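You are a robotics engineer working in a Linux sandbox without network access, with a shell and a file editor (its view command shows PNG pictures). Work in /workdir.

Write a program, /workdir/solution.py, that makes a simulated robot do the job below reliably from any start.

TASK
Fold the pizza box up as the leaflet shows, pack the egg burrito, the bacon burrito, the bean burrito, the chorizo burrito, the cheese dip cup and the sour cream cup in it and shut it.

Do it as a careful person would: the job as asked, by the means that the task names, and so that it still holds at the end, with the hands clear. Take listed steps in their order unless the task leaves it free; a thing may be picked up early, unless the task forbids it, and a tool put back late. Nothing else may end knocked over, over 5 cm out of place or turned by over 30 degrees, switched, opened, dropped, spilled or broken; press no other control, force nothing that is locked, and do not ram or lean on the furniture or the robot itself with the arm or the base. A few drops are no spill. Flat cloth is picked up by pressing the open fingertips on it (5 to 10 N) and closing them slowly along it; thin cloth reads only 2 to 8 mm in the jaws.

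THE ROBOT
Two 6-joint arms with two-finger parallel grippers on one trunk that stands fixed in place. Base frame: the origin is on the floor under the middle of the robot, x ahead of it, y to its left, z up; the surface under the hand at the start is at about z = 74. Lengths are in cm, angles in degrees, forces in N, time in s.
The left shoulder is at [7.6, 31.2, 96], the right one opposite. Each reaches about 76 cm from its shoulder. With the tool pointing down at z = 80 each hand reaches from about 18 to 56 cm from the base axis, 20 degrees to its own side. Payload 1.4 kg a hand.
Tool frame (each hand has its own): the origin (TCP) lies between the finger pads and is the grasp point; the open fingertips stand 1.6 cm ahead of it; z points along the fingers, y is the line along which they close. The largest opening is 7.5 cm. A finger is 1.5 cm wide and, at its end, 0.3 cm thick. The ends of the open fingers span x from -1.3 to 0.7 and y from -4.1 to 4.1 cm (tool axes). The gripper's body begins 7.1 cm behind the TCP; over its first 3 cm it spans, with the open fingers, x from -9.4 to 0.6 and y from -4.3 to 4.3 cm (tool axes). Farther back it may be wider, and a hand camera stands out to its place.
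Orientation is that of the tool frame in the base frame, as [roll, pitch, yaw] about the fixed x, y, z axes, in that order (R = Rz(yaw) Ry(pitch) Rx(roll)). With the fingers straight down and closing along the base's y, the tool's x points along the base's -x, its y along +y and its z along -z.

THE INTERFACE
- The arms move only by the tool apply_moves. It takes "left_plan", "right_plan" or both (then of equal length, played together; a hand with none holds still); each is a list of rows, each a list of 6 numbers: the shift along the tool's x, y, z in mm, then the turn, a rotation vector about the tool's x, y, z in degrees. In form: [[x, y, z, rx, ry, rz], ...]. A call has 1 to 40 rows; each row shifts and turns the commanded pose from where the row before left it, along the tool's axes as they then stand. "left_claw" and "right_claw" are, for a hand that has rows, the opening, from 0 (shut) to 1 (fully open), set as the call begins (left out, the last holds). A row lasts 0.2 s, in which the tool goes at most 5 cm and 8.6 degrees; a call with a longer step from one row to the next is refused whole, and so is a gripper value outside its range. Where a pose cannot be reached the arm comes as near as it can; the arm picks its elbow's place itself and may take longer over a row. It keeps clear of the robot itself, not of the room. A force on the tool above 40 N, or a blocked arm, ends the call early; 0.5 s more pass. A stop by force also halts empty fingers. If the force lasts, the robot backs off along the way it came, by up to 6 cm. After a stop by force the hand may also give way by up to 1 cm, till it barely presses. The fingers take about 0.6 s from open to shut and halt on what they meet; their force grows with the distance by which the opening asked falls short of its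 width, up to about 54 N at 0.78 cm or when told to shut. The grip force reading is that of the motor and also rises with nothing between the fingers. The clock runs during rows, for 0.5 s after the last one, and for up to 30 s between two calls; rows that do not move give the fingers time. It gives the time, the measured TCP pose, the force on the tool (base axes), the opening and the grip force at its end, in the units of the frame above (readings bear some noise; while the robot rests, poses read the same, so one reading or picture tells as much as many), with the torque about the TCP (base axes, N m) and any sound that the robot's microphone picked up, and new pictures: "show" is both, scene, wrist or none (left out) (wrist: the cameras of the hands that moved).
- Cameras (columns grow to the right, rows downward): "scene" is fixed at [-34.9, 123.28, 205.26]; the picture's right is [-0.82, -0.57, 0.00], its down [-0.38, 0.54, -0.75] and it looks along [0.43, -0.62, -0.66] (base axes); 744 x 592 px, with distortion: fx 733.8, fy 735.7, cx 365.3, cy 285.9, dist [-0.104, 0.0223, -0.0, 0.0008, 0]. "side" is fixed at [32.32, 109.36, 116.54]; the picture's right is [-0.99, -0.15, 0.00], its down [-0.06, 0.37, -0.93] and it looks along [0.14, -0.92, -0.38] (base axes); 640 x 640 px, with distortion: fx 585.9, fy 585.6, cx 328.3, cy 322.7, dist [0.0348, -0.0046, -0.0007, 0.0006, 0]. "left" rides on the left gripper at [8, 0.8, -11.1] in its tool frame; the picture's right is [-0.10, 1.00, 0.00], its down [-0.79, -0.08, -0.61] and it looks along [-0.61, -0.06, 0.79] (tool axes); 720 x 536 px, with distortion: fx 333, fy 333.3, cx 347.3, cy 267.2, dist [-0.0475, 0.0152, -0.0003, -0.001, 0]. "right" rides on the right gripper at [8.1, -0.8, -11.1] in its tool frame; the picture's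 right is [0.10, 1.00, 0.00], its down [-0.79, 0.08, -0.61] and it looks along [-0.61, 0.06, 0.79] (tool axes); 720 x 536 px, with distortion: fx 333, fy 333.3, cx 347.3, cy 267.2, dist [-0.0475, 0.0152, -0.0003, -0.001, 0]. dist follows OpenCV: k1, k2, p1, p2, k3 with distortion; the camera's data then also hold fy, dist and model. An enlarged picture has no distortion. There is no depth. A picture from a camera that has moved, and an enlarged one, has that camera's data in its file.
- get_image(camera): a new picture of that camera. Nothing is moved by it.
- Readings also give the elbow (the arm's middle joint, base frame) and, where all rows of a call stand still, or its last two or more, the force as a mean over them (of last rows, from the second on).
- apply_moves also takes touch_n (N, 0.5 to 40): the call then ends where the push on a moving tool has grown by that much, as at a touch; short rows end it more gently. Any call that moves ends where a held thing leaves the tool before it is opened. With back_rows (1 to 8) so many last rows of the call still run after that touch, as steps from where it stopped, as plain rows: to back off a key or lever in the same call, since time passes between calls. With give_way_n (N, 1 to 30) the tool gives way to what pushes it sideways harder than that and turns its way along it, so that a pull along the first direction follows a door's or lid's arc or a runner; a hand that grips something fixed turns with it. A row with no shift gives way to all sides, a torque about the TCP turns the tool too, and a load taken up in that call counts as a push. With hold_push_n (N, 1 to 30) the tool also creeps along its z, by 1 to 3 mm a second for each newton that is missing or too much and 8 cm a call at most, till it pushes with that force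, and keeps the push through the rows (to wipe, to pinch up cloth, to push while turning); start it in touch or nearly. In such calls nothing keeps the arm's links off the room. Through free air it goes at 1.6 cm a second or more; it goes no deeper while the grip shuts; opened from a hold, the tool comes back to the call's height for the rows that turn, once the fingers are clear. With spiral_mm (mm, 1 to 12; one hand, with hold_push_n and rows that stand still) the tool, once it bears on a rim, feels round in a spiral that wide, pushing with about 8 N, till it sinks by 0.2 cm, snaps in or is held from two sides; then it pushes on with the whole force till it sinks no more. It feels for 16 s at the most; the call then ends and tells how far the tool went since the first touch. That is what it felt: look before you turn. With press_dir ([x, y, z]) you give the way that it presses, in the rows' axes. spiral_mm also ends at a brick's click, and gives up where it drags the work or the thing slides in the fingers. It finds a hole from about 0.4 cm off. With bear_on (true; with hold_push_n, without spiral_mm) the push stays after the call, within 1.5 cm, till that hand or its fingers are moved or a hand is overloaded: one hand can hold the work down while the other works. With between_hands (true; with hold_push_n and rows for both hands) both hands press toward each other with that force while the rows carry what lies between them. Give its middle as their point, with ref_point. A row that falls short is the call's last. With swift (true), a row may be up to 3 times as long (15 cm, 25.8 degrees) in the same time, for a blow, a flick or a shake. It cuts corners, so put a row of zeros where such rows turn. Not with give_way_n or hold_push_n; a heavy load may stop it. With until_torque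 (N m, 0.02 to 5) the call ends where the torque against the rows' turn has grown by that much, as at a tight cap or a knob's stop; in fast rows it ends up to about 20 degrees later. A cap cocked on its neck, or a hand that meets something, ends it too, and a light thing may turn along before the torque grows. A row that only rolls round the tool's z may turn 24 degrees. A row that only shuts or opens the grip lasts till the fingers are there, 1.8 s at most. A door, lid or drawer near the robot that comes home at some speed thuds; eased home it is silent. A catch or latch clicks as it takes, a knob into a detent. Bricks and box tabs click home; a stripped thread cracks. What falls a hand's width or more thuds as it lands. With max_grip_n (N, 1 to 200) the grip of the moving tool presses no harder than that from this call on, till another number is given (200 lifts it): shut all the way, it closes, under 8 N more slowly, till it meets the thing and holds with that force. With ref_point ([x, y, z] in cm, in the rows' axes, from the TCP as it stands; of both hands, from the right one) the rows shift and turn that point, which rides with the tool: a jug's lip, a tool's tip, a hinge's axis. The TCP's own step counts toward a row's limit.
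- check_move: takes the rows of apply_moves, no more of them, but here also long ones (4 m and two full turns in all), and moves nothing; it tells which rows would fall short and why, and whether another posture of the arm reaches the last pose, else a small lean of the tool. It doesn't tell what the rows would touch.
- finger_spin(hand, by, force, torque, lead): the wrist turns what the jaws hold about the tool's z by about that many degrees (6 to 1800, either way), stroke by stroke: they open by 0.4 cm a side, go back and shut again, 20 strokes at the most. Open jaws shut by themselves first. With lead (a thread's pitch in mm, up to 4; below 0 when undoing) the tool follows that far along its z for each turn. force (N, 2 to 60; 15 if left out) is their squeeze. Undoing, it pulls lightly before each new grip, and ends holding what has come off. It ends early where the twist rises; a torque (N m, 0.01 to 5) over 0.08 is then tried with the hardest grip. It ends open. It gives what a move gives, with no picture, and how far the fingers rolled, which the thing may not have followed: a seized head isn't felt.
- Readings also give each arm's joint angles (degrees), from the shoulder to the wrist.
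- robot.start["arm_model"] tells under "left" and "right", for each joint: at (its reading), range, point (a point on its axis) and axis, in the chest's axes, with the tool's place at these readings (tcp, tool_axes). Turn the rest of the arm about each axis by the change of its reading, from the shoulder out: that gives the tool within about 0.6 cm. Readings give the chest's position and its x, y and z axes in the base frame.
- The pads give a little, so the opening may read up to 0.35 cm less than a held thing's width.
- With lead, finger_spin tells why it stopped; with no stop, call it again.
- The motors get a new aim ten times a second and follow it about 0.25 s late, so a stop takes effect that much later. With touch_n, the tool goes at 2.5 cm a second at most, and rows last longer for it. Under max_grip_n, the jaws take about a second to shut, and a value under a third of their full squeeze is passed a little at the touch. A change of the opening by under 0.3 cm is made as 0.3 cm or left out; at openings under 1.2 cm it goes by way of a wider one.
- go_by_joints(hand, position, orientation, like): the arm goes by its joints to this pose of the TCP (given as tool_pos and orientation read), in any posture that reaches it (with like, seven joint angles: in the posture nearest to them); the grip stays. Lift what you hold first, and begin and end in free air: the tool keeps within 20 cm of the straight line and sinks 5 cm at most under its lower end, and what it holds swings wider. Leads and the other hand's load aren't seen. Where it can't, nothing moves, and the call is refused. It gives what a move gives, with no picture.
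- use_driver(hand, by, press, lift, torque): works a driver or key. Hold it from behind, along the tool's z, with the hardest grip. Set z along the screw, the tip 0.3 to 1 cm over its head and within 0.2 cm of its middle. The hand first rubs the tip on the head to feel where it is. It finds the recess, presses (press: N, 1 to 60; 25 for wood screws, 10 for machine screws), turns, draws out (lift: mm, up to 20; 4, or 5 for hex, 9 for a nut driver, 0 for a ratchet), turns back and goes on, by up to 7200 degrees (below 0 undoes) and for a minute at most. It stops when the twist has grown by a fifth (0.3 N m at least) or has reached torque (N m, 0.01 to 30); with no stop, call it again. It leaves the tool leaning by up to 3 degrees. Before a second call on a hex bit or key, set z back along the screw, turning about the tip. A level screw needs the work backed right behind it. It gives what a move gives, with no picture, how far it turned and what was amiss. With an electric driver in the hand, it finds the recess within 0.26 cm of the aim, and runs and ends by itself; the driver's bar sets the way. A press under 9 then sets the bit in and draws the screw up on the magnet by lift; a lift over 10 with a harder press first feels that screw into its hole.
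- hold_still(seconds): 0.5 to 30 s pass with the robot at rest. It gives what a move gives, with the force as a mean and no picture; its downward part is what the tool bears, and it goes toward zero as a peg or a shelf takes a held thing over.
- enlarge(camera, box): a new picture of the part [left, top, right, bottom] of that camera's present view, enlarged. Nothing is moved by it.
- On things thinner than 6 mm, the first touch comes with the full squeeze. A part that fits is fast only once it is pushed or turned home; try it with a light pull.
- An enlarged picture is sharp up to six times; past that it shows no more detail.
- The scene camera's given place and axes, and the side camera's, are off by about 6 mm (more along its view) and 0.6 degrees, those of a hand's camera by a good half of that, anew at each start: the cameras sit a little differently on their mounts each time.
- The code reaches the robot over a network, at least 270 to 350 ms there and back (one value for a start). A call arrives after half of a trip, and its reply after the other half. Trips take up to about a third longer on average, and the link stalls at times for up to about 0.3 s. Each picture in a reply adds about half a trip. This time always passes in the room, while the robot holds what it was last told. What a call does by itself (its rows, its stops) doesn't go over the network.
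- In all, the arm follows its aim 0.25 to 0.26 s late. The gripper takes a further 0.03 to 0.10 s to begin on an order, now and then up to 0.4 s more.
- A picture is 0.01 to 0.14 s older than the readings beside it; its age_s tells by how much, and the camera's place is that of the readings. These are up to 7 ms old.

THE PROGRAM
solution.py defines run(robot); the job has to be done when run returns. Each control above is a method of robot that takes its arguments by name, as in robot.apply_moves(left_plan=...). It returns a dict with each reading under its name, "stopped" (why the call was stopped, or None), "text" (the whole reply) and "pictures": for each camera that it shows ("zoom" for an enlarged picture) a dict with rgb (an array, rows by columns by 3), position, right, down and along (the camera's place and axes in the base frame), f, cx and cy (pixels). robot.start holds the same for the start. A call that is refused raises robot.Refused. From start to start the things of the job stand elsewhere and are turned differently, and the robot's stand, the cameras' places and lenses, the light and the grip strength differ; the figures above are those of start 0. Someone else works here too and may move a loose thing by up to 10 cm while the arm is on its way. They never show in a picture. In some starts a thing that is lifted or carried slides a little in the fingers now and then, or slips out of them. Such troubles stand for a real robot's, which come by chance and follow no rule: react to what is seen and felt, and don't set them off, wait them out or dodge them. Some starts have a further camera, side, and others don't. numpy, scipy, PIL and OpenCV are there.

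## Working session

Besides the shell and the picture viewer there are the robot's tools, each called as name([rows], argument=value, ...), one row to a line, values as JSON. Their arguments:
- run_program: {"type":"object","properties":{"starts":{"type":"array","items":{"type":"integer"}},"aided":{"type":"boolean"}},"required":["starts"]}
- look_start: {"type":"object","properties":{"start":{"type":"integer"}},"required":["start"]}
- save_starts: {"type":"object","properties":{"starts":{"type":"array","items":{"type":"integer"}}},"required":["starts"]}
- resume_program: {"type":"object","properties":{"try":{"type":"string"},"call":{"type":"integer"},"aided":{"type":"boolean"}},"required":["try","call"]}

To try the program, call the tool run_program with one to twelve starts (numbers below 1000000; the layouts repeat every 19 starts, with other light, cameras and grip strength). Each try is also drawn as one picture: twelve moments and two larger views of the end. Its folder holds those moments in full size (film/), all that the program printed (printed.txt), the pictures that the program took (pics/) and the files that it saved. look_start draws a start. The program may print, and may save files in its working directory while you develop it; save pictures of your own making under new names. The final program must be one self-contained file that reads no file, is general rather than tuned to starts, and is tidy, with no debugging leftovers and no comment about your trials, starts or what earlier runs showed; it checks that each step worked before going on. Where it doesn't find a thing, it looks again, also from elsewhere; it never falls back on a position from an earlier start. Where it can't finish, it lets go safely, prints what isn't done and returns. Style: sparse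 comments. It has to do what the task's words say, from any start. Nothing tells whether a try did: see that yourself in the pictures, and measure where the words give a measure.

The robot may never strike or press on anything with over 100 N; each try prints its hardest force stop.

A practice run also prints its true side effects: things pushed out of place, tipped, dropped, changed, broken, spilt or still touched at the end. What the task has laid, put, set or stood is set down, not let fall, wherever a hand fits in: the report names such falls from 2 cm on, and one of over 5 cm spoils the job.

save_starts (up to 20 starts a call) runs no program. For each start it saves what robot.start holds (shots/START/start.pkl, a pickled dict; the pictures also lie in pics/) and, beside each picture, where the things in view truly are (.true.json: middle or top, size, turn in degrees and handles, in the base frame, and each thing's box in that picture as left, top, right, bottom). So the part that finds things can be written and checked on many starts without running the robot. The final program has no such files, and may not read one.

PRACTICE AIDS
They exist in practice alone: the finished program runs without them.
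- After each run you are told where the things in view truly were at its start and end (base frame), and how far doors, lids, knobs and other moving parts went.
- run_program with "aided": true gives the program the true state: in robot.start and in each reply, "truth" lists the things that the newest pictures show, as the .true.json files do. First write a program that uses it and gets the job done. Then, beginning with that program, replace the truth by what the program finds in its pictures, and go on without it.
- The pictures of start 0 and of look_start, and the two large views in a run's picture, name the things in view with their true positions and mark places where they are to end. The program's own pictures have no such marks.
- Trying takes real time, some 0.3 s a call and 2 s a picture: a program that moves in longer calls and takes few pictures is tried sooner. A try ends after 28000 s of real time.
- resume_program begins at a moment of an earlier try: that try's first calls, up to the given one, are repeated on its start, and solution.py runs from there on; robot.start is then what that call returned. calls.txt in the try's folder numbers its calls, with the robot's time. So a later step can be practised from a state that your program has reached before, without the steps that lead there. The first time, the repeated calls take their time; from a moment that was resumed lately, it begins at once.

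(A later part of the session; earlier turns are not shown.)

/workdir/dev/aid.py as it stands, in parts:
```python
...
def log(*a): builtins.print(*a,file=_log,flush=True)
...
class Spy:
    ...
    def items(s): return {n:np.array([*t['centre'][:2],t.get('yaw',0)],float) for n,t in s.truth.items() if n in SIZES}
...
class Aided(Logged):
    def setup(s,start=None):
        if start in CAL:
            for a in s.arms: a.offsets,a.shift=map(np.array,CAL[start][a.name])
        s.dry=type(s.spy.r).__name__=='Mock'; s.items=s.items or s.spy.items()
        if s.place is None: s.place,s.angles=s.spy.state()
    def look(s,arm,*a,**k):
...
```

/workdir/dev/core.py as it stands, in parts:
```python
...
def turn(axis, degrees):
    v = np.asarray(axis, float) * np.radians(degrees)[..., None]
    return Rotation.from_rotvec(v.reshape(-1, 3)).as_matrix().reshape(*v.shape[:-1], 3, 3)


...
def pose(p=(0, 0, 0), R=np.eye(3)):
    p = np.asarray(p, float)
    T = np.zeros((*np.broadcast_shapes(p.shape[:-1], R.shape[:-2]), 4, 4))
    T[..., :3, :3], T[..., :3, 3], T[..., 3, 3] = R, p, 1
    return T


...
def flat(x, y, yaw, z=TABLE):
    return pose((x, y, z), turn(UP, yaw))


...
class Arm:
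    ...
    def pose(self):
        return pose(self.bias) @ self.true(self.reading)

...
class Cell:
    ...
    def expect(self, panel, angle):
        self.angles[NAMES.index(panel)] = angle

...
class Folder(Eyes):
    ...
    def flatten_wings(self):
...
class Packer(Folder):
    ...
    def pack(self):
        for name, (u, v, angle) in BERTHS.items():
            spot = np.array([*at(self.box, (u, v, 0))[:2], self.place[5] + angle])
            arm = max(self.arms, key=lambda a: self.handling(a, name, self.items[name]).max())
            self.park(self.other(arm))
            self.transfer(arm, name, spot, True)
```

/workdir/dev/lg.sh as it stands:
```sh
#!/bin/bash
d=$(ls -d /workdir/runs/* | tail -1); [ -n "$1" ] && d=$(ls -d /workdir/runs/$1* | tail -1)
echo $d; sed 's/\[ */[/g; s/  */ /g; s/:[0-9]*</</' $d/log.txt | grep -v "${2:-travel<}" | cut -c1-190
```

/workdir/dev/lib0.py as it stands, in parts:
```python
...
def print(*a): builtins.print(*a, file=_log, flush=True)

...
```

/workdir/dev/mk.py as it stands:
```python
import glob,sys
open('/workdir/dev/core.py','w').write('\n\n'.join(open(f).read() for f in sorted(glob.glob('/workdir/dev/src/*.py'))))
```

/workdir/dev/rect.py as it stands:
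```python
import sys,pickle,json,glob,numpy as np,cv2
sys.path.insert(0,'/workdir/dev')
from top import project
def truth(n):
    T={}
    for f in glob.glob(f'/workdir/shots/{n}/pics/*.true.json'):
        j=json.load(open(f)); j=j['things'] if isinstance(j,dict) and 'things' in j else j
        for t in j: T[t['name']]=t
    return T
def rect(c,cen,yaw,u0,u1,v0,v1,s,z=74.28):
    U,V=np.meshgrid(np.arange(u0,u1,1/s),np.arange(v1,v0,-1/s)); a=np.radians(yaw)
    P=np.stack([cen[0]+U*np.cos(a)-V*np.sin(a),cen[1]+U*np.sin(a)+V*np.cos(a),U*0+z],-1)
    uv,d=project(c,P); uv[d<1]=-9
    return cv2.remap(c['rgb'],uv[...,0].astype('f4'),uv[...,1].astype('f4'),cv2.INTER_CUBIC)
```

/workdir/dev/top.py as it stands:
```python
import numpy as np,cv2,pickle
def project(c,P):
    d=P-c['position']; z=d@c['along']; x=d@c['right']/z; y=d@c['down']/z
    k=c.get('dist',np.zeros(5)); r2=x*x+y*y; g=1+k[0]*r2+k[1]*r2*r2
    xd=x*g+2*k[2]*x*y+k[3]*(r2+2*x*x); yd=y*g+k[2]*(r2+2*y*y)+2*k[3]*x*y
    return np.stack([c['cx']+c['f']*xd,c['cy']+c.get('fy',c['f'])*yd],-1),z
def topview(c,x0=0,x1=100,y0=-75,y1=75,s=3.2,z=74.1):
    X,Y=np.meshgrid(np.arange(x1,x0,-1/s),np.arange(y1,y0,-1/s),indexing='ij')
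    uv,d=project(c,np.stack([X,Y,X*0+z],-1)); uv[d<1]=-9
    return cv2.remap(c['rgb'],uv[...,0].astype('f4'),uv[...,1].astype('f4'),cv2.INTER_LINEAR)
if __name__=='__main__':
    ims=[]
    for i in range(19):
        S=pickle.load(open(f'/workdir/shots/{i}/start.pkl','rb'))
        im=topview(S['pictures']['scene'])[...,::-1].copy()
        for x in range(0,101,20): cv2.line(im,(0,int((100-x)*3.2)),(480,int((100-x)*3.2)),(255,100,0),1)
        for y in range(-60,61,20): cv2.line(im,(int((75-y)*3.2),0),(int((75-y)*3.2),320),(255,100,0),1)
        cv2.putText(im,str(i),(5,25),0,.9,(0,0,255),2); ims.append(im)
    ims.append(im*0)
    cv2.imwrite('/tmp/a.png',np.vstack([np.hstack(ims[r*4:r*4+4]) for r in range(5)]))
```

```bash
cd /workdir; python3 dev/mk.py; cat > solution.py <<'E'
import sys; sys.path.insert(0,'/workdir/dev')
from aid import *
class J(Aided,Packer): pass
def run(robot):
    s=J(robot); s.setup(10)
    s.leaflet=(flat(61.2,-0.7,7)@pose(R=turn(V,-60))@pose((15.5,0,0)),np.array([15.5,21.3,.3]))
    if s.dry:
        for n in ('far side','near side','far front ear','near front ear','front','top','inner','far back ear','near back ear'): s.expect(n,90)
        s.expect('back',16); s.expect('lid',2)
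        for n in ('far wing','near wing','flap'): s.expect(n,52)
    s.flatten_wings(); s.look('scene'); log(s.items)
    s.pack(); s.look('scene')
E
python3 dev/dry.py 10 38.9 -10.7 1; tail -30 /tmp/dry/log.txt | cut -c1-200
```

```text
egg burrito right 3.0 [ 0.  0. -1.] [-1.  0.  0.]
bacon burrito right -5.011097739220677 [ 0.3  0.5 -0.8] [-1.   0.1 -0.2]
bean burrito right -3.8738555826785164 [-0.  -0.5 -0.9] [ 1. -0.  0.]
chorizo burrito right -4.331424507667016 [-0.1 -0.5 -0.9] [ 1.  -0.1 -0.1]
cheese dip cup left 0.5981681765561804 [-0.5  0.3 -0.8] [ 0.7 -0.4 -0.5]
sour cream cup left -5.527670490614795 [-0.6  0.3 -0.7] [ 0.8  0.2 -0.6]
dry ok 123 calls 261 s sim 32 s cpu
#122 travel:650<transfer:982 l tip=[24.3 37.9  6.2] F=[-1.1  0.8  1.9] w=6.40 g=0
#124 transfer:985<pack:1009 l tip=[24.  37.9  3.3] F=[-1.1  0.8  2.3] w=6.40 g=0
#125 settle:561<transfer:986 l tip=[23.6 37.9  0.5] F=[-1.2  0.9  2.6] w=6.40 g=0
#126 settle:566<transfer:986 l tip=[24.1 38.3  1.6] F=[-0.1  0.4  1.3] w=6.40 g=0
#127 transfer:987<pack:1009 l tip=[24.1 38.3  1.6] F=[-0.1  0.4  1.3] w=0.00 g=0
#128 transfer:991<pack:1009 l tip=[24.3 37.9  6.5] F=[ 1.1  0.1 -2.2] w=0.00 g=0
#130 travel:650<transfer:994 l tip=[6.  4.7 8.4] F=[-0.2 -0.2  1.6] w=0.00 g=0
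#132 settle:561<transfer:996 l tip=[6.2 4.4 4.5] F=[-0.8  0.3  1.9] w=0.00 g=0
#133 settle:566<transfer:996 l tip=[6.6 4.2 5.6] F=[-0.  -0.2  0.7] w=0.00 g=0
#134 settle:566<transfer:996 l tip=[6.5 4.3 5.3] F=[-0.4  0.   1.1] w=0.00 g=0
#135 transfer:997<pack:1009 l tip=[6.3 4.4 1.9] F=[-0.9  0.3  2. ] w=0.00 g=0
#136 set_grip:557<transfer:999 l tip=[6.3 4.4 1.9] F=[-0.9  0.3  2. ] w=0.70 g=0
#137 transfer:1000<pack:1009 l tip=[ 6.7  4.  10.8] F=[ 1.  -0.5 -2.6] w=0.70 g=0
   choose park r 2.5 z=[0.0, 0.0, -1.0] x=[-0.78, 0.62, 0.0]
#139 travel:650<park:659 r tip=[-13.4 -35.5  21. ] F=[ 0.4  0.7 -4.3] w=0.70 g=0
PRINT sour cream cup left -5.527670490614795 [-0.6  0.3 -0.7] [ 0.8  0.2 -0.6]
#141 travel:650<transfer:982 l tip=[34.9 42.6  6.7] F=[-1.7  0.   1.8] w=6.40 g=0
#143 transfer:985<pack:1009 l tip=[34.7 42.6  3.8] F=[-1.9  0.   2.2] w=6.40 g=0
#144 settle:561<transfer:986 l tip=[34.4 42.6  0.9] F=[-2.1  0.   2.6] w=6.40 g=0
#145 settle:566<transfer:986 l tip=[34.7 42.5  2. ] F=[-0.6  0.1  1.6] w=6.40 g=0
#146 transfer:987<pack:1009 l tip=[34.7 42.5  2. ] F=[-0.6  0.1  1.6] w=0.00 g=0
#147 transfer:991<pack:1009 l tip=[35.  42.6  7.2] F=[ 2.   0.1 -2.4] w=0.00 g=0
#150 travel:650<transfer:994 l tip=[ 6.  -4.2  9.3] F=[-0.   0.7  1.9] w=0.00 g=0
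#152 settle:561<transfer:996 l tip=[ 5.9 -4.   4.8] F=[-0.6  1.6  2.6] w=0.00 g=0
#153 settle:566<transfer:996 l tip=[ 6.2 -4.3  6.3] F=[0.  0.3 1.3] w=0.00 g=0
#154 settle:566<transfer:996 l tip=[ 6.1 -4.1  5.7] F=[-0.4  1.1  1.6] w=0.00 g=0
#155 settle:566<transfer:996 l tip=[ 6.2 -4.2  6. ] F=[-0.2  0.6  1.5] w=0.00 g=0
#156 transfer:997<pack:1009 l tip=[ 6.  -4.   2.4] F=[-0.6  1.5  2.5] w=0.00 g=0
#157 set_grip:557<transfer:999 l tip=[ 6.  -4.   2.4] F=[-0.6  1.5  2.5] w=0.70 g=0
#158 transfer:1000<pack:1009 l tip=[ 6.4 -4.4 11.5] F=[ 0.2 -0.8 -0.9] w=0.70 g=0
```

resume_program(try="066_start10", call=301, aided=true)

```text
start 10: the program ran to its end; ended at 873 s after 154 calls; force stops 1, the hardest at 40 N; side effects: none; picture: runs/067_start10/film.png
truly, at the start (base frame, cm): pizza box middle [39.1, -0.7, 74.1], turned 25.0 degrees; egg burrito middle [30.6, -44.4, 75.8], turned -110.0 degrees; pizza box inside top [39.0, -0.6, 74.3], turned 25.0 degrees; bacon burrito middle [26.3, -29.7, 75.8], turned 110.0 degrees; bean burrito middle [58.6, -35.5, 75.8], turned 59.0 degrees; chorizo burrito middle [43.3, -40.5, 75.8], turned 118.0 degrees; cheese dip cup middle [61.8, 28.2, 75.7], turned -179.0 degrees; sour cream cup middle [72.3, 32.2, 75.7], turned -144.0 degrees; pizza box right lid wing middle [38.5, 28.5, 74.1], turned to 0.0 degrees (shut 90.0, open 0.0); pizza box lid flap middle [22.6, 34.4, 74.1], turned to 0.0 degrees (shut 90.0, open 0.0); pizza box lid middle [27.9, 23.1, 74.1], turned to 0.0 degrees (shut 90.0, open 0.0); pizza box right back ear middle [45.2, 16.7, 74.1], turned to 0.0 degrees (shut 90.0, open 0.0); pizza box left lid wing middle [17.0, 18.4, 74.1], turned to 0.0 degrees (shut 90.0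, open 0.0); pizza box back wall middle [33.4, 11.4, 74.1], turned to -0.0 degrees (shut 90.0, open 0.0); peg tin middle [38.0, -94.0, 76.2], turned -90.0 degrees; pizza box left front ear middle [33.1, -18.2, 74.1], turned to -0.0 degrees (shut 90.0, open 0.0)
truly, at the end (base frame, cm): pizza box middle [39.7, -10.7, 74.1], turned 1.0 degrees; egg burrito middle [38.1, -2.9, 76.1], turned 0.0 degrees; pizza box inside top [39.7, -10.6, 74.3], turned 1.0 degrees; bacon burrito middle [36.7, -7.2, 76.1], turned 1.0 degrees; bean burrito middle [58.2, -35.7, 75.8], turned 58.0 degrees; chorizo burrito middle [37.4, -16.7, 76.1], turned -179.0 degrees; cheese dip cup middle [46.7, -6.4, 76.0], turned -149.0 degrees; sour cream cup middle [67.0, 34.3, 75.7], turned -147.0 degrees; pizza box right side middle [49.9, -10.5, 76.9], turned to 89.3 degrees (shut 90.0, open 0.0); pizza box wall top middle [40.0, -21.1, 79.6], turned to 90.5 degrees (shut 90.0, open 0.0); pizza box inner wall middle [40.0, -20.7, 76.9], turned to 88.7 degrees (shut 90.0, open 0.0); pizza box front wall middle [40.0, -21.4, 76.9], turned to 89.5 degrees (shut 90.0, open 0.0); pizza box right back ear middle [46.7, -0.2, 76.9], turned to 88.2 degrees (shut 90.0, open 0.0); pizza box left side middle [29.5, -11.0, 76.9], turned to 89.3 degrees (shut 90.0, open 0.0); pizza box back wall middle [39.4, 2.6, 74.6], turned to 10.3 degrees (shut 90.0, open 0.0); pizza box left back ear middle [32.2, -0.6, 76.9], turned to 91.1 degrees (shut 90.0, open 0.0)
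truly, parts that move: pizza box right lid wing turns from 90 (shut) to 0 (open) degrees: 0 at the start, 0 to 114.1 on the way, 62.2 at the end; pizza box lid flap turns from 90 (shut) to 0 (open) degrees: 0 at the start, 0 to 105.3 on the way, 54.1 at the end; pizza box lid turns from 90 (shut) to 0 (open) degrees: 0 at the start, 0 to 7.8 on the way, 0.1 at the end; pizza box right back ear turns from 90 (shut) to 0 (open) degrees: 0 at the start, 0 to 88.7 on the way, 88.2 at the end; pizza box left lid wing turns from 90 (shut) to 0 (open) degrees: 0 at the start, 0 to 172 on the way, 91.7 at the end; pizza box back wall turns from 90 (shut) to 0 (open) degrees: -0 at the start, -0 to 21.4 on the way, 10.3 at the end; pizza box left front ear turns from 90 (shut) to 0 (open) degrees: -0 at the start, -0 to 89.6 on the way, 89.6 at the end; pizza box front wall turns from 90 (shut) to 0 (open) degrees: 90 at the start, 89.5 to 90.3 on the way, 89.5 at the end
egg burrito right 3.0 [ 0.  0. -1.] [-1.  0.  0.]
bacon burrito right -4.962982100010319 [ 0.3  0.5 -0.8] [-1.   0.1 -0.2]
bean burrito right -3.587182073153003 [-0.  -0.5 -0.9] [ 1. -0.  0.]
chorizo burrito right 2.5614517961338565 [ 0.  0. -1.] [ 1. -0.  0.]
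cheese dip cup left 0.40310937369289357 [-0.4  0.4 -0.8] [ 0.6 -0.6 -0.5]
sour cream cup left -4.711793695747326 [-0.6  0.5 -0.6] [ 0.1 -0.7 -0.7]
```

```bash
cd /workdir; dev/lg.sh 067 'zzz' | sed 's/fs=.*inner=[0-9]* //' | cut -c1-150; dev/m 067 0:999 6 260
```

```text
/workdir/runs/067_start10
resumed from /workdir/runs/066_start10/state.pkl 91
 choose wing_sweep l 0.9 z=[-0.32, -0.56, -0.77] x=[-0.34, 0.82, -0.45]
 choose wing_sweep l 2.0 z=[-0.0, -0.64, -0.77] x=[-0.5, 0.66, -0.56]
 choose lid_press_way r 1.4 z=[0.0, 0.41, -0.91] x=[-1.0, 0.0, 0.0]
 choose park l 2.5 z=[0.0, 0.0, -1.0] x=[-0.78, -0.62, 0.0]
#1 travel<park:659 l tip=[-11.7 56.8 20.3] F=[-0.5 0.1 -0.3] w=2.52 g=0
#2 lift_off<flatten_wings:925 r tip=[0.6 -10.7 3.3] F=[0.4 0.9 -7.3] w=0.88 g=40
#3 set_grip<lift_off:724 r tip=[0.9 -10.6 3.7] F=[0.2 0.9 -9.1] w=3.98 g=0
#4 lift_off<flatten_wings:925 r tip=[0.7 -10.7 9.7] F=[0. 1. -8.7] w=3.98 g=0
#5 travel<flatten_wings:926 r tip=[-1.3 21.7 10. ] F=[0. 3.6 -5.1] w=0.00 g=42
#6 flatten_wings<run:11 r tip=[-2.2 20.1 -0.1] F=[-0.9 3.6 -23.5] w=0.00 g=43
 choose wing_sweep l 0.7 z=[-0.32, -0.56, -0.77] x=[-0.1, 0.82, -0.56]
#7 travel<flatten_wings:931 l tip=[-17.5 27.2 10.3] F=[0.7 0.3 1.9] w=0.00 g=39
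#8 LOOK l back=11 fw=51 nw=52 flap=54 [39.6, -10.7, 76.3] 1.0 11
#9 settle<flatten_wings:933 l tip=[-18.3 29.3 4.1] F=[-0.5 -0.4 -3.5] w=0.00 g=39
#10 settle<flatten_wings:933 l tip=[-18.3 29.3 4.1] F=[-1.4 -0.8 -7.4] w=0.00 g=40
#11 settle<flatten_wings:933 l tip=[-18.3 29.3 4.2] F=[-2.1 -1.1 -10.1] w=0.00 g=39
#12 settle<flatten_wings:933 l tip=[-18.3 29.3 4.2] F=[-2.9 -1.6 -13.4] w=0.00 g=39
#13 flatten_wings<run:11 l tip=[-9.1 28.5 6.8] F=[4.1 1.5 1.7] w=0.00 g=40
#14 LOOK l back=11 fw=51 nw=113 flap=54 [39.6, -10.7, 76.3] 1.0 11
#15 flatten_wings<run:11 l tip=[-6.9 29.1 4.8] F=[2.3 2.4 -5.9] w=0.00 g=39
#16 LOOK l back=11 fw=51 nw=172 flap=54 [39.6, -10.7, 76.3] 1.0 11
#17 flatten_wings<run:11 l tip=[-14.4 29. 5.9] F=[-0.4 0.1 -0.4] w=0.00 g=39
#18 lift_off<flatten_wings:941 l tip=[-14.4 28.9 6. ] F=[-0.1 0.1 -0.3] w=0.00 g=39
#19 lift_off<flatten_wings:941 l tip=[-14.2 27.7 11.8] F=[-0.2 0.4 0.5] w=0.00 g=39
#20 LOOK l back=11 fw=51 nw=92 flap=54 [39.6, -10.7, 76.3] 1.0 11
 choose wing_sweep l 2.2 z=[0.32, -0.56, -0.77] x=[-0.94, -0.1, -0.32]
#21 travel<flatten_wings:931 l tip=[16.7 28.2 9.6] F=[0.1 -0.2 -0.5] w=0.00 g=39
#22 LOOK l back=11 fw=51 nw=92 flap=54 [39.6, -10.7, 76.3] 1.0 11
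#23 settle<flatten_wings:933 l tip=[16.7 29.2 5.2] F=[-0.4 -0.2 -0.6] w=0.00 g=39
#24 settle<flatten_wings:933 l tip=[16.3 29. 4.9] F=[-0.3 -0. -0.1] w=0.00 g=40
#25 flatten_wings<run:11 l tip=[9.2 28.8 7.1] F=[-5.6 0.5 1. ] w=0.00 g=39
#26 LOOK l back=11 fw=114 nw=92 flap=54 [39.7, -10.7, 76.2] 2.0 11
#27 flatten_wings<run:11 l tip=[4.3 29.7 4.3] F=[-0.3 0.3 -6.2] w=0.00 g=39
#28 LOOK l back=11 fw=81 nw=92 flap=54 [39.8, -10.7, 76.2] 2.0 11
#29 flatten_wings<run:11 l tip=[12.8 28.3 6.5] F=[0.7 0.3 -0.9] w=0.00 g=39
#30 lift_off<flatten_wings:941 l tip=[12.8 28.2 6.6] F=[0.2 0.1 -0.2] w=0.00 g=39
#31 lift_off<flatten_wings:941 l tip=[13. 27.1 12.6] F=[0. -0. -0.4] w=0.00 g=39
#32 LOOK l back=11 fw=62 nw=92 flap=54 [39.8, -10.7, 76.2] 2.0 11
 choose park l 2.5 z=[0.0, 0.0, -1.0] x=[-0.78, -0.62, 0.0]
#33 travel<park:659 l tip=[-11.7 52.7 28.9] F=[-0.2 0.1 -0.4] w=0.00 g=39
#34 flatten_wings<run:11 r tip=[-1.8 19.7 11.6] F=[0.1 4.5 -4.2] w=0.00 g=43
#35 LOOK r back=10 fw=62 nw=92 flap=54 [39.7, -10.7, 74.1] 1.0 0
#36 LOOK s back=10 fw=62 nw=92 flap=54 [39.7, -10.7, 74.1] 1.0 0
{'egg burrito': array([30.6, -44.4, -110. ]), 'bacon burrito': array([26.3, -29.7, 110. ]), 'bean burrito': array([58.6, -35.5, 59. ]), 'chorizo burri
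 choose park l 2.5 z=[0.0, 0.0, -1.0] x=[-0.78, -0.62, 0.0]
#37 travel<park:659 l tip=[-12.6 57.1 20.4] F=[-0.3 -0.1 -0.5] w=0.00 g=39
PRINT egg burrito right 3.0 [0. 0. -1.] [-1. 0. 0.]
#38 travel<transfer:982 r tip=[-9. -33.7 7.1] F=[1. -0.6 -5.7] w=6.39 g=0
#39 LOOK r back=10 fw=62 nw=92 flap=54 [39.7, -10.7, 74.1] 1.0 0
#40 transfer<pack:1009 r tip=[-8.8 -33.8 5. ] F=[1.6 0.2 -9.5] w=6.39 g=0
#41 settle<transfer:986 r tip=[-9.1 -33.7 2.2] F=[1.5 -0.4 -7.4] w=6.39 g=0
#42 settle<transfer:986 r tip=[-9.4 -33.4 1.6] F=[1.3 -0.6 -7.1] w=6.39 g=0
#43 settle<transfer:986 r tip=[-9.5 -33.5 1.3] F=[0.8 -0.9 -5.7] w=6.39 g=0
#44 settle<transfer:986 r tip=[-9.6 -33.5 1.2] F=[0.8 -1. -5.6] w=6.39 g=0
#45 transfer<pack:1009 r tip=[-9.7 -33.5 1. ] F=[0.6 -1. -4.6] w=4.08 g=7
#46 transfer<pack:1009 r tip=[-9.1 -33.6 6. ] F=[0.9 -0.6 -5.5] w=4.08 g=7
#47 LOOK r back=10 fw=62 nw=92 flap=54 [39.7, -10.7, 74.1] 1.0 0
#48 travel<transfer:994 r tip=[-2.1 7.5 10.8] F=[-0.6 1.6 -7. ] w=4.08 g=6
#49 LOOK r back=10 fw=62 nw=92 flap=54 [39.7, -10.7, 74.1] 1.0 0
#50 settle<transfer:996 r tip=[-2. 7.6 6.9] F=[-0.5 1.6 -7.4] w=4.08 g=7
#51 settle<transfer:996 r tip=[-2.4 7.6 5.7] F=[-0.5 1.8 -7.2] w=4.08 g=7
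#52 settle<transfer:996 r tip=[-2.7 7.8 5.3] F=[-0.4 1.7 -7. ] w=4.08 g=7
#53 settle<transfer:996 r tip=[-2.7 7.8 5.3] F=[-0.3 1.7 -7.2] w=4.08 g=7
#54 transfer<pack:1009 r tip=[-2.7 7.9 2.3] F=[-0.5 1.5 -7.6] w=4.08 g=8
#55 set_grip<transfer:999 r tip=[-2.7 7.9 2.2] F=[-0.5 1.5 -7.2] w=4.76 g=0
#56 transfer<pack:1009 r tip=[-2.6 7.9 9.3] F=[-0.2 1.7 -6.4] w=4.76 g=0
#57 LOOK r back=10 fw=62 nw=92 flap=54 [39.7, -10.7, 74.1] 1.0 0
 choose park l 2.5 z=[0.0, 0.0, -1.0] x=[-0.78, -0.62, 0.0]
#58 travel<park:659 l tip=[-12.6 57.1 20.4] F=[-0.2 -0.1 -0.7] w=0.00 g=39
PRINT bacon burrito right -4.962982100010319 [0.3 0.5 -0.8] [-1. 0.1 -0.2]
#59 travel<transfer:982 r tip=[-13.5 -18.5 8.2] F=[-3.5 -0.6 -9.7] w=6.36 g=0
#60 LOOK r back=10 fw=62 nw=92 flap=54 [39.7, -10.7, 74.1] 1.0 0
#61 transfer<pack:1009 r tip=[-13.4 -18.5 6. ] F=[-4.8 -0.7 -13. ] w=6.36 g=0
#62 settle<transfer:986 r tip=[-13.5 -18.5 3.1] F=[-3.6 -0.6 -9.4] w=6.36 g=0
#63 settle<transfer:986 r tip=[-13.8 -18.4 2.5] F=[-4.1 -0.9 -10.5] w=6.36 g=0
#64 settle<transfer:986 r tip=[-14. -18.5 2.3] F=[-4.1 -0.8 -11. ] w=6.36 g=0
#65 settle<transfer:986 r tip=[-14.1 -18.5 2.1] F=[-4.1 -0.8 -10.8] w=6.36 g=0
#66 transfer<pack:1009 r tip=[-14.3 -18.5 1.9] F=[-3.1 -0.8 -8.5] w=4.05 g=7
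#67 transfer<pack:1009 r tip=[-13. -18.5 7. ] F=[-3.9 -0.6 -9.4] w=4.05 g=7
#68 LOOK r back=10 fw=62 nw=92 flap=54 [39.7, -10.7, 74.1] 1.0 0
#69 travel<transfer:994 r tip=[-2.2 2.9 11.4] F=[3.2 7.1 -9.1] w=4.05 g=7
#70 LOOK r back=10 fw=62 nw=92 flap=54 [39.7, -10.7, 74.1] 1.0 0
#71 settle<transfer:996 r tip=[-2.2 2.9 7.3] F=[3.4 7.3 -9.2] w=4.05 g=8
#72 settle<transfer:996 r tip=[-2.5 3.3 6.6] F=[3.4 7.3 -9.6] w=4.05 g=7
#73 settle<transfer:996 r tip=[-2.5 3.3 6. ] F=[3.2 7. -9.3] w=4.05 g=7
#74 transfer<pack:1009 r tip=[-2.4 3.4 3.1] F=[3.4 7.3 -9.7] w=4.05 g=7
#75 set_grip<transfer:999 r tip=[-2.3 3.4 3.1] F=[3. 6.9 -9.2] w=4.76 g=0
#76 transfer<pack:1009 r tip=[-1.9 3.6 10.6] F=[3.2 6.6 -8.5] w=4.76 g=0
#77 LOOK r back=10 fw=62 nw=92 flap=54 [39.7, -10.7, 74.1] 1.0 0
 choose park l 2.5 z=[0.0, 0.0, -1.0] x=[-0.78, -0.62, 0.0]
#78 travel<park:659 l tip=[-12.7 57.1 20.4] F=[-0.2 -0.2 -1.1] w=0.00 g=40
PRINT bean burrito right -3.587182073153003 [-0. -0.5 -0.9] [1. -0. 0.]
#79 travel<transfer:982 r tip=[19.5 -25.4 8.7] F=[4.8 -0.8 -5.2] w=6.36 g=0
#80 LOOK r back=10 fw=62 nw=92 flap=54 [39.7, -10.7, 74.1] 1.0 0
#81 transfer<pack:1009 r tip=[19.9 -25.5 6.5] F=[5.3 -0.7 -6. ] w=6.36 g=0
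 TXT 82 ['stopped in row 1 (right hand): the force on the tool passed its limit at 40 N (the readings are from after the stop); the commanded pose is 
#82 settle<transfer:986 r tip=[19.6 -25.3 4.3] F=[0. 0. 0.] w=6.36 g=0 STOP
#83 settle<transfer:986 r tip=[19.1 -25.3 3. ] F=[0.4 -0.1 -0.8] w=6.36 g=0
#84 settle<transfer:986 r tip=[18.8 -25.3 2.1] F=[-0.1 -0.1 -0.1] w=6.36 g=0
#85 settle<transfer:986 r tip=[18.7 -25.4 2. ] F=[0.1 -0. -0.5] w=6.36 g=0
#86 transfer<pack:1009 r tip=[18.7 -25.4 2. ] F=[-0.2 -0. -0.1] w=3.94 g=4
 TXT 87 ['stopped in row 4 (right hand): the held thing left the tool; the commanded pose is now the measured one']
#87 transfer<pack:1009 r tip=[18.7 -25.5 5.5] F=[0. 0. 0.] w=1.05 g=0 STOP
#88 LOOK r back=10 fw=62 nw=92 flap=54 [39.7, -10.7, 74.1] 1.0 0
#89 travel<transfer:994 r tip=[-2.9 -1.3 9.8] F=[0.2 -0.1 -0.3] w=0.00 g=20
#90 LOOK r back=10 fw=62 nw=92 flap=54 [39.7, -10.7, 74.1] 1.0 0
#91 settle<transfer:996 r tip=[-2.9 -1.3 5.8] F=[0.3 -0.1 -0.2] w=0.00 g=20
#92 transfer<pack:1009 r tip=[-3. -1.3 2.8] F=[0.2 -0.1 -0.3] w=0.00 g=20
#93 set_grip<transfer:999 r tip=[-3.1 -1.2 2.7] F=[0. -0.6 0.1] w=0.61 g=0
#94 transfer<pack:1009 r tip=[-2.9 -1.2 9.8] F=[-0.1 -0.5 -0.1] w=0.61 g=0
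#95 LOOK r back=10 fw=62 nw=92 flap=54 [39.7, -10.7, 74.1] 1.0 0
 choose park l 2.5 z=[0.0, 0.0, -1.0] x=[-0.78, -0.62, 0.0]
#96 travel<park:659 l tip=[-12.7 57.1 20.4] F=[-0.2 -0.2 -1.1] w=0.00 g=39
PRINT chorizo burrito right 2.5614517961338565 [0. 0. -1.] [1. -0. 0.]
#97 travel<transfer:982 r tip=[3.2 -30.1 6. ] F=[-0.3 0.2 0.4] w=6.43 g=0
#98 LOOK r back=10 fw=62 nw=92 flap=54 [39.7, -10.7, 74.1] 1.0 0
#99 transfer<pack:1009 r tip=[3.1 -30.1 3.7] F=[0.1 0.2 -0.5] w=6.43 g=0
#100 settle<transfer:986 r tip=[3. -30. 1.] F=[-0. 0. 0.4] w=6.43 g=0
#101 settle<transfer:986 r tip=[2.9 -30. 1. ] F=[-0. 0.1 0.5] w=6.43 g=0
#102 settle<transfer:986 r tip=[3.3 -30.1 1.3] F=[-0.1 0.3 -0.1] w=6.43 g=0
#103 settle<transfer:986 r tip=[3.4 -30.1 1.3] F=[0. 0.2 -0.1] w=6.43 g=0
#104 transfer<pack:1009 r tip=[3.1 -30.1 1.1] F=[0.2 0.3 0.3] w=4.22 g=6
#105 transfer<pack:1009 r tip=[2.9 -30.2 4.6] F=[0.2 0. 2.3] w=4.22 g=6
#106 LOOK r back=10 fw=62 nw=92 flap=54 [39.7, -10.7, 74.1] 1.0 0
#107 travel<transfer:994 r tip=[-2.8 -6.1 8.8] F=[-0.1 -0.5 1.8] w=4.22 g=6
#108 LOOK r back=10 fw=62 nw=92 flap=54 [39.7, -10.7, 74.1] 1.0 0
#109 settle<transfer:996 r tip=[-2.9 -6.2 4.7] F=[0. -0.5 2.2] w=4.22 g=6
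#110 settle<transfer:996 r tip=[-3. -6.3 4.8] F=[0.1 -0.5 2.6] w=4.22 g=6
#111 settle<transfer:996 r tip=[-2.7 -6.3 5.1] F=[0.2 -0.4 2. ] w=4.22 g=6
#112 transfer<pack:1009 r tip=[-2.7 -6.3 2.2] F=[0. -0.3 1.6] w=4.22 g=6
#113 set_grip<transfer:999 r tip=[-2.7 -6.4 2.1] F=[0. -0.2 1.7] w=4.93 g=0
#114 transfer<pack:1009 r tip=[-2.5 -6.3 9.3] F=[0.3 -0.1 1.4] w=4.93 g=0
#115 LOOK r back=10 fw=62 nw=92 flap=54 [39.7, -10.7, 74.1] 1.0 0
 choose park r 2.5 z=[0.0, 0.0, -1.0] x=[-0.78, 0.62, 0.0]
#116 travel<park:659 r tip=[-14.3 -35.5 20.4] F=[0.6 0.5 -0. ] w=4.93 g=0
PRINT cheese dip cup left 0.40310937369289357 [-0.4 0.4 -0.8] [0.6 -0.6 -0.5]
#117 travel<transfer:982 l tip=[23.6 38.3 6.9] F=[0.2 -0.1 -0.2] w=6.43 g=0
#118 LOOK l back=10 fw=62 nw=92 flap=54 [39.7, -10.7, 74.1] 1.0 0
#119 transfer<pack:1009 l tip=[24.1 38.2 4.9] F=[0.2 -0.1 -0.6] w=6.43 g=0
#120 settle<transfer:986 l tip=[23.8 38.1 1.9] F=[0.1 0.1 -0.1] w=6.43 g=0
#121 settle<transfer:986 l tip=[23.4 38.1 1.5] F=[0.2 0.2 0.6] w=6.43 g=0
#122 settle<transfer:986 l tip=[23.2 38.2 1.4] F=[0.1 0.3 0.8] w=6.43 g=0
#123 transfer<pack:1009 l tip=[23.2 38.1 1.4] F=[-0.2 0.4 0.6] w=4.28 g=3
#124 transfer<pack:1009 l tip=[23.6 38.1 5.4] F=[0.2 0.4 1.2] w=4.28 g=4
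#125 LOOK l back=10 fw=62 nw=92 flap=54 [39.7, -10.7, 74.1] 1.0 0
#126 travel<transfer:994 l tip=[7.1 4.5 9.3] F=[-0.9 -0.4 1.3] w=4.28 g=4
#127 LOOK l back=10 fw=62 nw=92 flap=54 [39.7, -10.7, 74.1] 1.0 0
#128 settle<transfer:996 l tip=[7.2 4.3 5.7] F=[-0.5 -0.6 0.4] w=4.28 g=4
#129 settle<transfer:996 l tip=[6.8 4.2 5.3] F=[-1.1 -0.1 1.2] w=4.28 g=3
#130 settle<transfer:996 l tip=[6.6 4. 5.3] F=[-1.3 -0. 1.5] w=4.28 g=3
#131 transfer<pack:1009 l tip=[6.6 4.1 2.7] F=[-0.4 -0.6 -0.1] w=4.28 g=4
#132 set_grip<transfer:999 l tip=[6.5 4.1 2.5] F=[-0.6 -0.5 0.4] w=5.00 g=0
#133 transfer<pack:1009 l tip=[6.8 3.9 9.6] F=[-1. -0.2 0.9] w=5.00 g=0
#134 LOOK l back=10 fw=62 nw=92 flap=54 [39.7, -10.7, 74.1] 1.0 0
 choose park r 2.5 z=[0.0, 0.0, -1.0] x=[-0.78, 0.62, 0.0]
#135 travel<park:659 r tip=[-14.4 -35.4 20.4] F=[0.6 0.5 -0.3] w=4.93 g=0
PRINT sour cream cup left -4.711793695747326 [-0.6 0.5 -0.6] [0.1 -0.7 -0.7]
#136 travel<transfer:982 l tip=[34.6 42.4 7.8] F=[0.2 -0.2 0.5] w=6.39 g=0
#137 LOOK l back=10 fw=62 nw=92 flap=54 [39.7, -10.7, 74.1] 1.0 0
#138 transfer<pack:1009 l tip=[34.8 42.3 5.7] F=[1.2 0. -0.4] w=6.39 g=0
#139 settle<transfer:986 l tip=[36.2 42.2 5.8] F=[0.9 0.1 -2.8] w=6.39 g=0
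#140 settle<transfer:986 l tip=[35.2 41.8 4.1] F=[1.4 0.5 -3.5] w=6.39 g=0
#141 settle<transfer:986 l tip=[34. 41.9 2.4] F=[4.1 0.6 -4.8] w=6.39 g=0
#142 settle<transfer:986 l tip=[34. 42. 2.3] F=[4.4 0.8 -5.1] w=6.39 g=0
#143 transfer<pack:1009 l tip=[33.9 42.1 1.8] F=[2.6 0.6 -3.5] w=3.54 g=8
 TXT 144 ['stopped in row 4 (left hand): the held thing left the tool; the commanded pose is now the measured one']
#144 transfer<pack:1009 l tip=[34.6 42.3 6.9] F=[0. 0. 0.] w=0.17 g=0 STOP
#145 LOOK l back=10 fw=62 nw=92 flap=54 [39.7, -10.7, 74.1] 1.0 0
#146 travel<transfer:994 l tip=[5.8 -4.3 10.5] F=[0.2 -0.4 -0.6] w=0.00 g=0
#147 LOOK l back=10 fw=62 nw=92 flap=54 [39.7, -10.7, 74.1] 1.0 0
#148 settle<transfer:996 l tip=[5.6 -4.1 6. ] F=[0.2 -0.3 -0.2] w=0.00 g=0
#149 settle<transfer:996 l tip=[5.9 -4.3 6. ] F=[0. 0.1 0.1] w=0.00 g=0
#150 transfer<pack:1009 l tip=[5.7 -4.1 3. ] F=[-0.3 0.3 -0.3] w=0.00 g=0
#151 set_grip<transfer:999 l tip=[5.6 -4.1 2.7] F=[-0.3 0.5 0.1] w=0.61 g=0
#152 transfer<pack:1009 l tip=[5.8 -4.2 9.6] F=[-0.1 0.4 0.4] w=0.61 g=0
#153 LOOK l back=10 fw=62 nw=92 flap=54 [39.7, -10.7, 74.1] 1.0 0
#154 LOOK s back=10 fw=62 nw=92 flap=54 [39.7, -10.7, 74.1] 1.0 0
/workdir/runs/067_start10 35
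```

View /tmp/a.png

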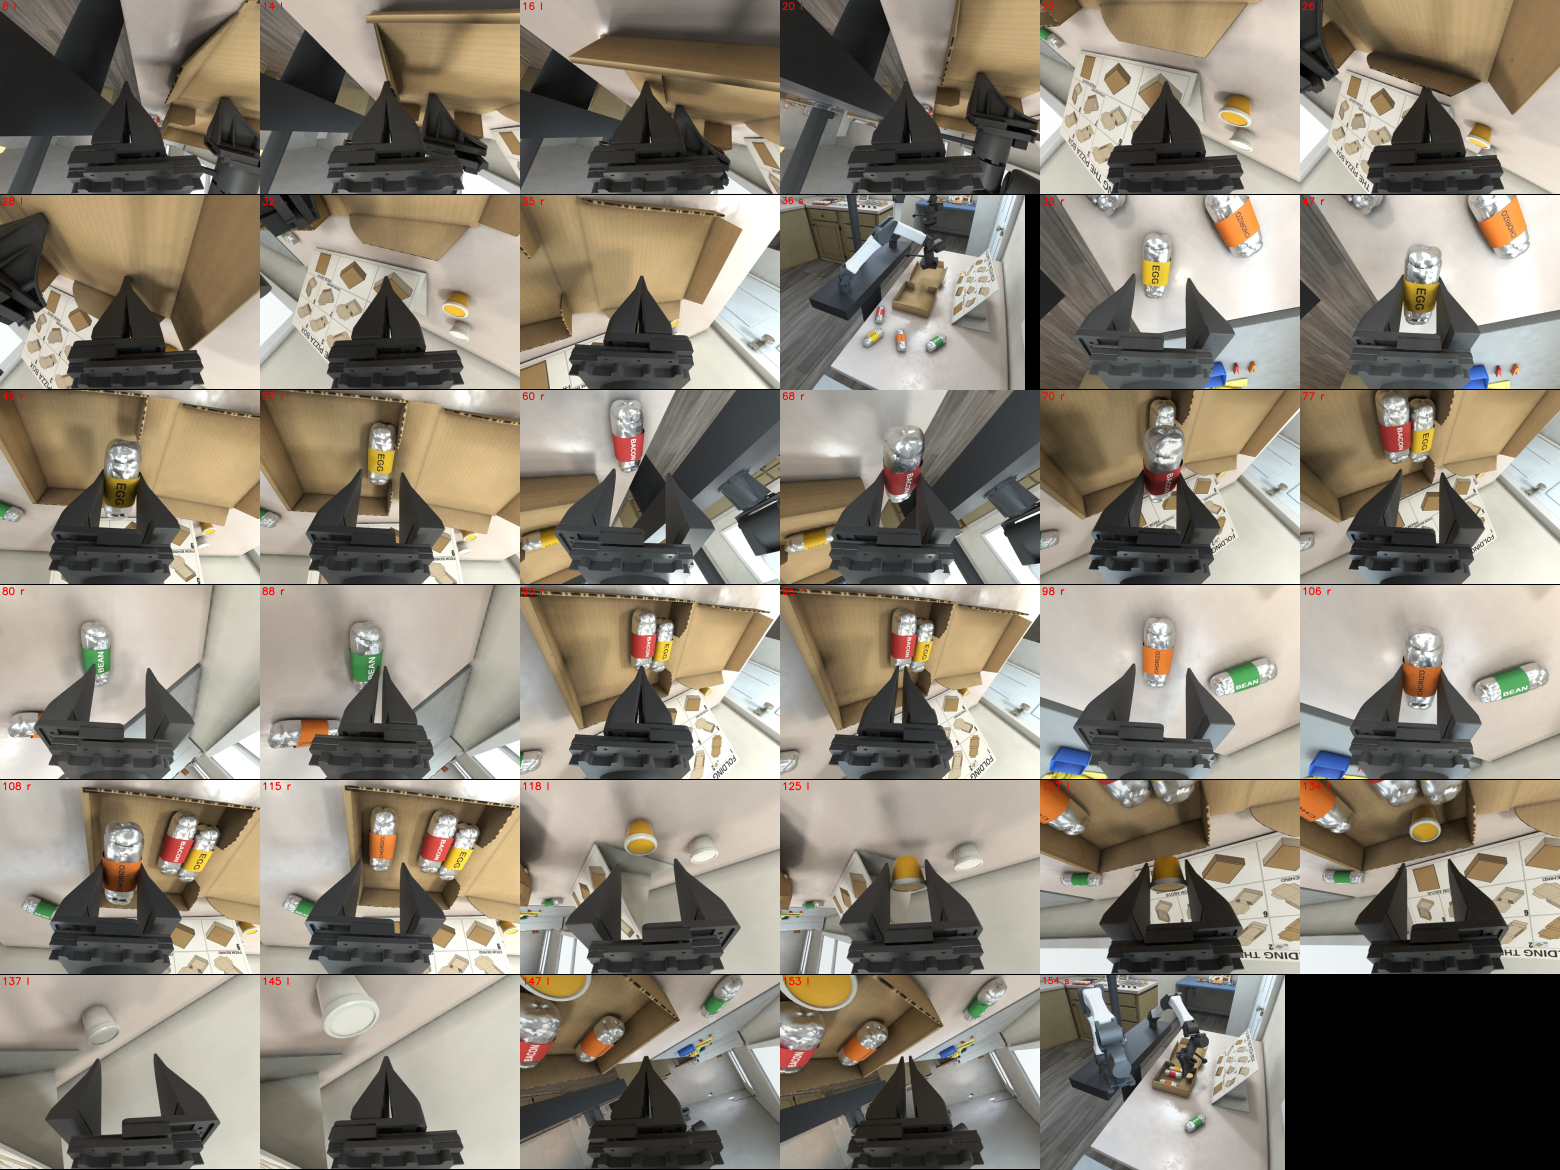

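```bash
cd /workdir; awk '/^# (138|139|140|141) /{p=1} /^# 142 /{p=0} p' runs/067_start10/text.txt | grep -v '^right\|^chest\|^$' | cut -c1-220; awk '/^# (81|82) /{p=1} /^# 83 /{p=0} p' runs/067_start10/text.txt | grep -v '^left\|^chest\|^$' | cut -c1-220; python3 - <<'E'
import sys; sys.path.insert(0,'/workdir/dev')
from rect import truth
import numpy as np
for n in range(19):
    T=truth(n)
    print(n,' | '.join(f"{k.split()[0][:4]} {v['centre'][0]:.0f},{v['centre'][1]:.0f},{v.get('yaw',0):.0f}" for k,v in T.items() if 'pizza box ' not in k and 'centre' in v and ('burr' in k or 'cup' in k or 'leaf' in k or k=='pizza box')))
E
```

```text
# 138 apply_moves t: 841.8
left_tool_pos: [71.78, 33.33, 79.17]
left_orientation: [155.1, 44.1, 139.3]
left_contact_force: [-8.3, 0.0, 2.4]
left_wrist_torque: [0.01, 0.0, 0.03]
left_gripper_width: 6.39
left_gripper_force: 0.0
left_joint angles: [-2.9, 67.1, 0.0, 55.9, 8.0, 82.6, -29.9]
left_elbow: [32.31, 31.31, 106.3]
left joints allow a turn about the tool's z of: [80.0, -150.0]
stops so far: 1, the hardest at 40 N
# 139 apply_moves t: 842.8
left_tool_pos: [73.22, 33.33, 79.05]
left_orientation: [150.6, 47.3, 136.0]
left_contact_force: [-0.9, 0.1, 4.5]
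left_wrist_torque: [-0.11, 0.06, 0.07]
left_gripper_width: 6.39
left_gripper_force: 0.2
left_joint angles: [-2.9, 68.7, 0.0, 56.0, 1.8, 82.4, -29.9]
left_elbow: [32.6, 31.32, 105.62]
left joints allow a turn about the tool's z of: [80.0, -150.0]
stops so far: 1, the hardest at 40 N
# 140 apply_moves t: 844.1
left_tool_pos: [72.31, 32.91, 77.26]
left_orientation: [150.4, 48.0, 135.3]
left_contact_force: [-0.4, -0.9, 0.7]
left_wrist_torque: [-0.05, -0.16, 0.02]
left_gripper_width: 6.39
left_gripper_force: 0.1
left_joint angles: [-2.7, 68.1, 0.0, 62.2, -4.4, 81.9, -29.8]
left_elbow: [32.48, 31.19, 105.78]
left joints allow a turn about the tool's z of: [80.0, -150.0]
stops so far: 1, the hardest at 40 N
# 141 apply_moves t: 845.4
left_tool_pos: [71.08, 33.0, 75.64]
left_orientation: [152.6, 46.9, 136.8]
left_contact_force: [2.2, 0.2, 3.9]
left_wrist_torque: [-0.18, 0.16, -0.08]
left_gripper_width: 6.39
left_gripper_force: 0.0
left_joint angles: [-2.9, 68.0, 0.0, 65.2, -5.3, 81.5, -29.9]
left_elbow: [32.4, 31.3, 105.9]
left joints allow a turn about the tool's z of: [80.0, -150.0]
stops so far: 1, the hardest at 40 N
# 81 apply_moves t: 723.3
right_tool_pos: [59.63, -34.85, 82.41]
right_orientation: [148.8, -4.2, 60.8]
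right_contact_force: [0.2, -0.2, 1.2]
right_wrist_torque: [0.0, 0.1, 0.02]
right_gripper_width: 6.36
right_gripper_force: 0.1
right_joint angles: [-7.0, 39.6, 0.0, 97.0, 12.8, 97.9, 111.1]
right_elbow: [24.7, -32.29, 116.31]
right joints allow a turn about the tool's z of: [0.0, -230.0]
# 82 apply_moves t: 724.6
right_tool_pos: [59.31, -34.63, 80.22]
right_orientation: [149.3, -4.1, 60.9]
right_contact_force: [0.4, 0.5, 0.6]
right_wrist_torque: [-0.02, -0.01, -0.02]
right_gripper_width: 6.36
right_gripper_force: 0.1
right_joint angles: [-6.9, 41.9, 0.0, 98.5, 9.6, 97.8, 111.3]
right_elbow: [25.51, -32.4, 115.6]
right joints allow a turn about the tool's z of: [0.0, -230.0]
stops so far: 1, the hardest at 40 N
stopped in row 1 (right hand): the force on the tool passed its limit at 40 N (the readings are from after the stop); the commanded pose is now the measured one
0 pizz 46,11,0 | egg 50,-29,-33 | baco 33,-22,73 | bean 69,-12,-152 | chor 71,-29,102 | chee 69,50,141 | sour 44,63,-166
1 pizz 34,-2,28 | egg 43,-31,87 | baco 28,-34,49 | bean 59,-34,77 | chor 58,-18,78 | chee 51,25,-146 | sour 51,44,-68
2 pizz 39,10,10 | egg 40,-36,-17 | baco 45,-22,-94 | bean 63,-7,169 | chor 73,-19,-62 | chee 62,46,-45 | sour 51,52,108
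3 pizz 38,-8,-2 | egg 24,-49,69 | baco 34,-45,-94 | bean 41,-39,-94 | chor 56,-41,90 | chee 50,36,-174 | sour 40,38,90
4 pizz 40,2,-9 | egg 31,-31,120 | baco 36,-43,25 | bean 54,-33,-90 | chor 64,-29,80 | chee 68,34,-85 | sour 60,41,-174
5 pizz 37,-4,5 | egg 30,-45,-155 | baco 24,-33,7 | bean 41,-36,-84 | chor 52,-30,122 | chee 56,22,148 | sour 54,46,77
6 pizz 29,-8,7 | egg 18,-53,-59 | baco 26,-44,-90 | bean 35,-47,-120 | chor 51,-46,148 | chee 55,24,149 | sour 51,36,74
7 pizz 46,-11,27 | egg 35,-34,-34 | baco 50,-42,116 | bean 68,-19,-134 | chor 66,-36,-112 | chee 51,45,-56 | sour 59,45,38
8 pizz 33,-0,31 | egg 25,-37,64 | baco 62,-31,136 | bean 45,-37,-152 | chor 58,7,78 | chee 35,50,-53 | sour 37,39,139
9 pizz 40,9,7 | egg 34,-23,88 | baco 40,-35,-174 | bean 54,-26,-83 | chor 67,-27,76 | chee 55,55,-165 | sour 66,40,2
10 pizz 39,-1,25 | egg 31,-44,-110 | baco 26,-30,110 | bean 59,-36,59 | chor 43,-40,118 | chee 62,28,-179 | sour 72,32,-144
11 pizz 46,2,-24 | egg 34,-32,-151 | baco 52,-32,-80 | bean 65,-30,-48 | chor 65,-11,-90 | chee 60,50,14 | sour 44,56,-98
12 pizz 42,5,25 | egg 23,-27,67 | baco 33,-33,-87 | bean 46,-33,-81 | chor 54,-26,93 | chee 60,47,-111 | sour 42,47,170
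13 pizz 36,-9,5 | egg 24,-36,-180 | baco 35,-40,-86 | bean 44,-43,-90 | chor 62,-26,152 | chee 42,43,-52 | sour 58,44,-145
14 pizz 51,-8,26 | egg 34,-44,133 | baco 41,-57,165 | bean 49,-40,153 | chor 70,-34,-167 | chee 46,42,-151 | sour 69,14,-143
15 pizz 41,-10,32 | egg 63,-36,109 | baco 38,-47,18 | bean 35,-37,15 | chor 55,-33,-93 | chee 68,30,-131 | sour 55,25,20
16 pizz 43,-14,2 | egg 39,-43,165 | baco 50,-48,-85 | bean 60,-43,-81 | chor 70,-31,82 | chee 47,41,103 | sour 67,33,175
17 pizz 34,-14,-12 | egg 23,-44,36 | baco 38,-48,-70 | bean 50,-53,-3 | chor 52,-39,-12 | chee 58,-4,-128 | sour 39,38,85
18 pizz 32,-8,10 | egg 23,-50,55 | baco 33,-41,-103 | bean 63,-43,34 | chor 44,-45,-100 | chee 48,42,-168 | sour 47,24,-122
```

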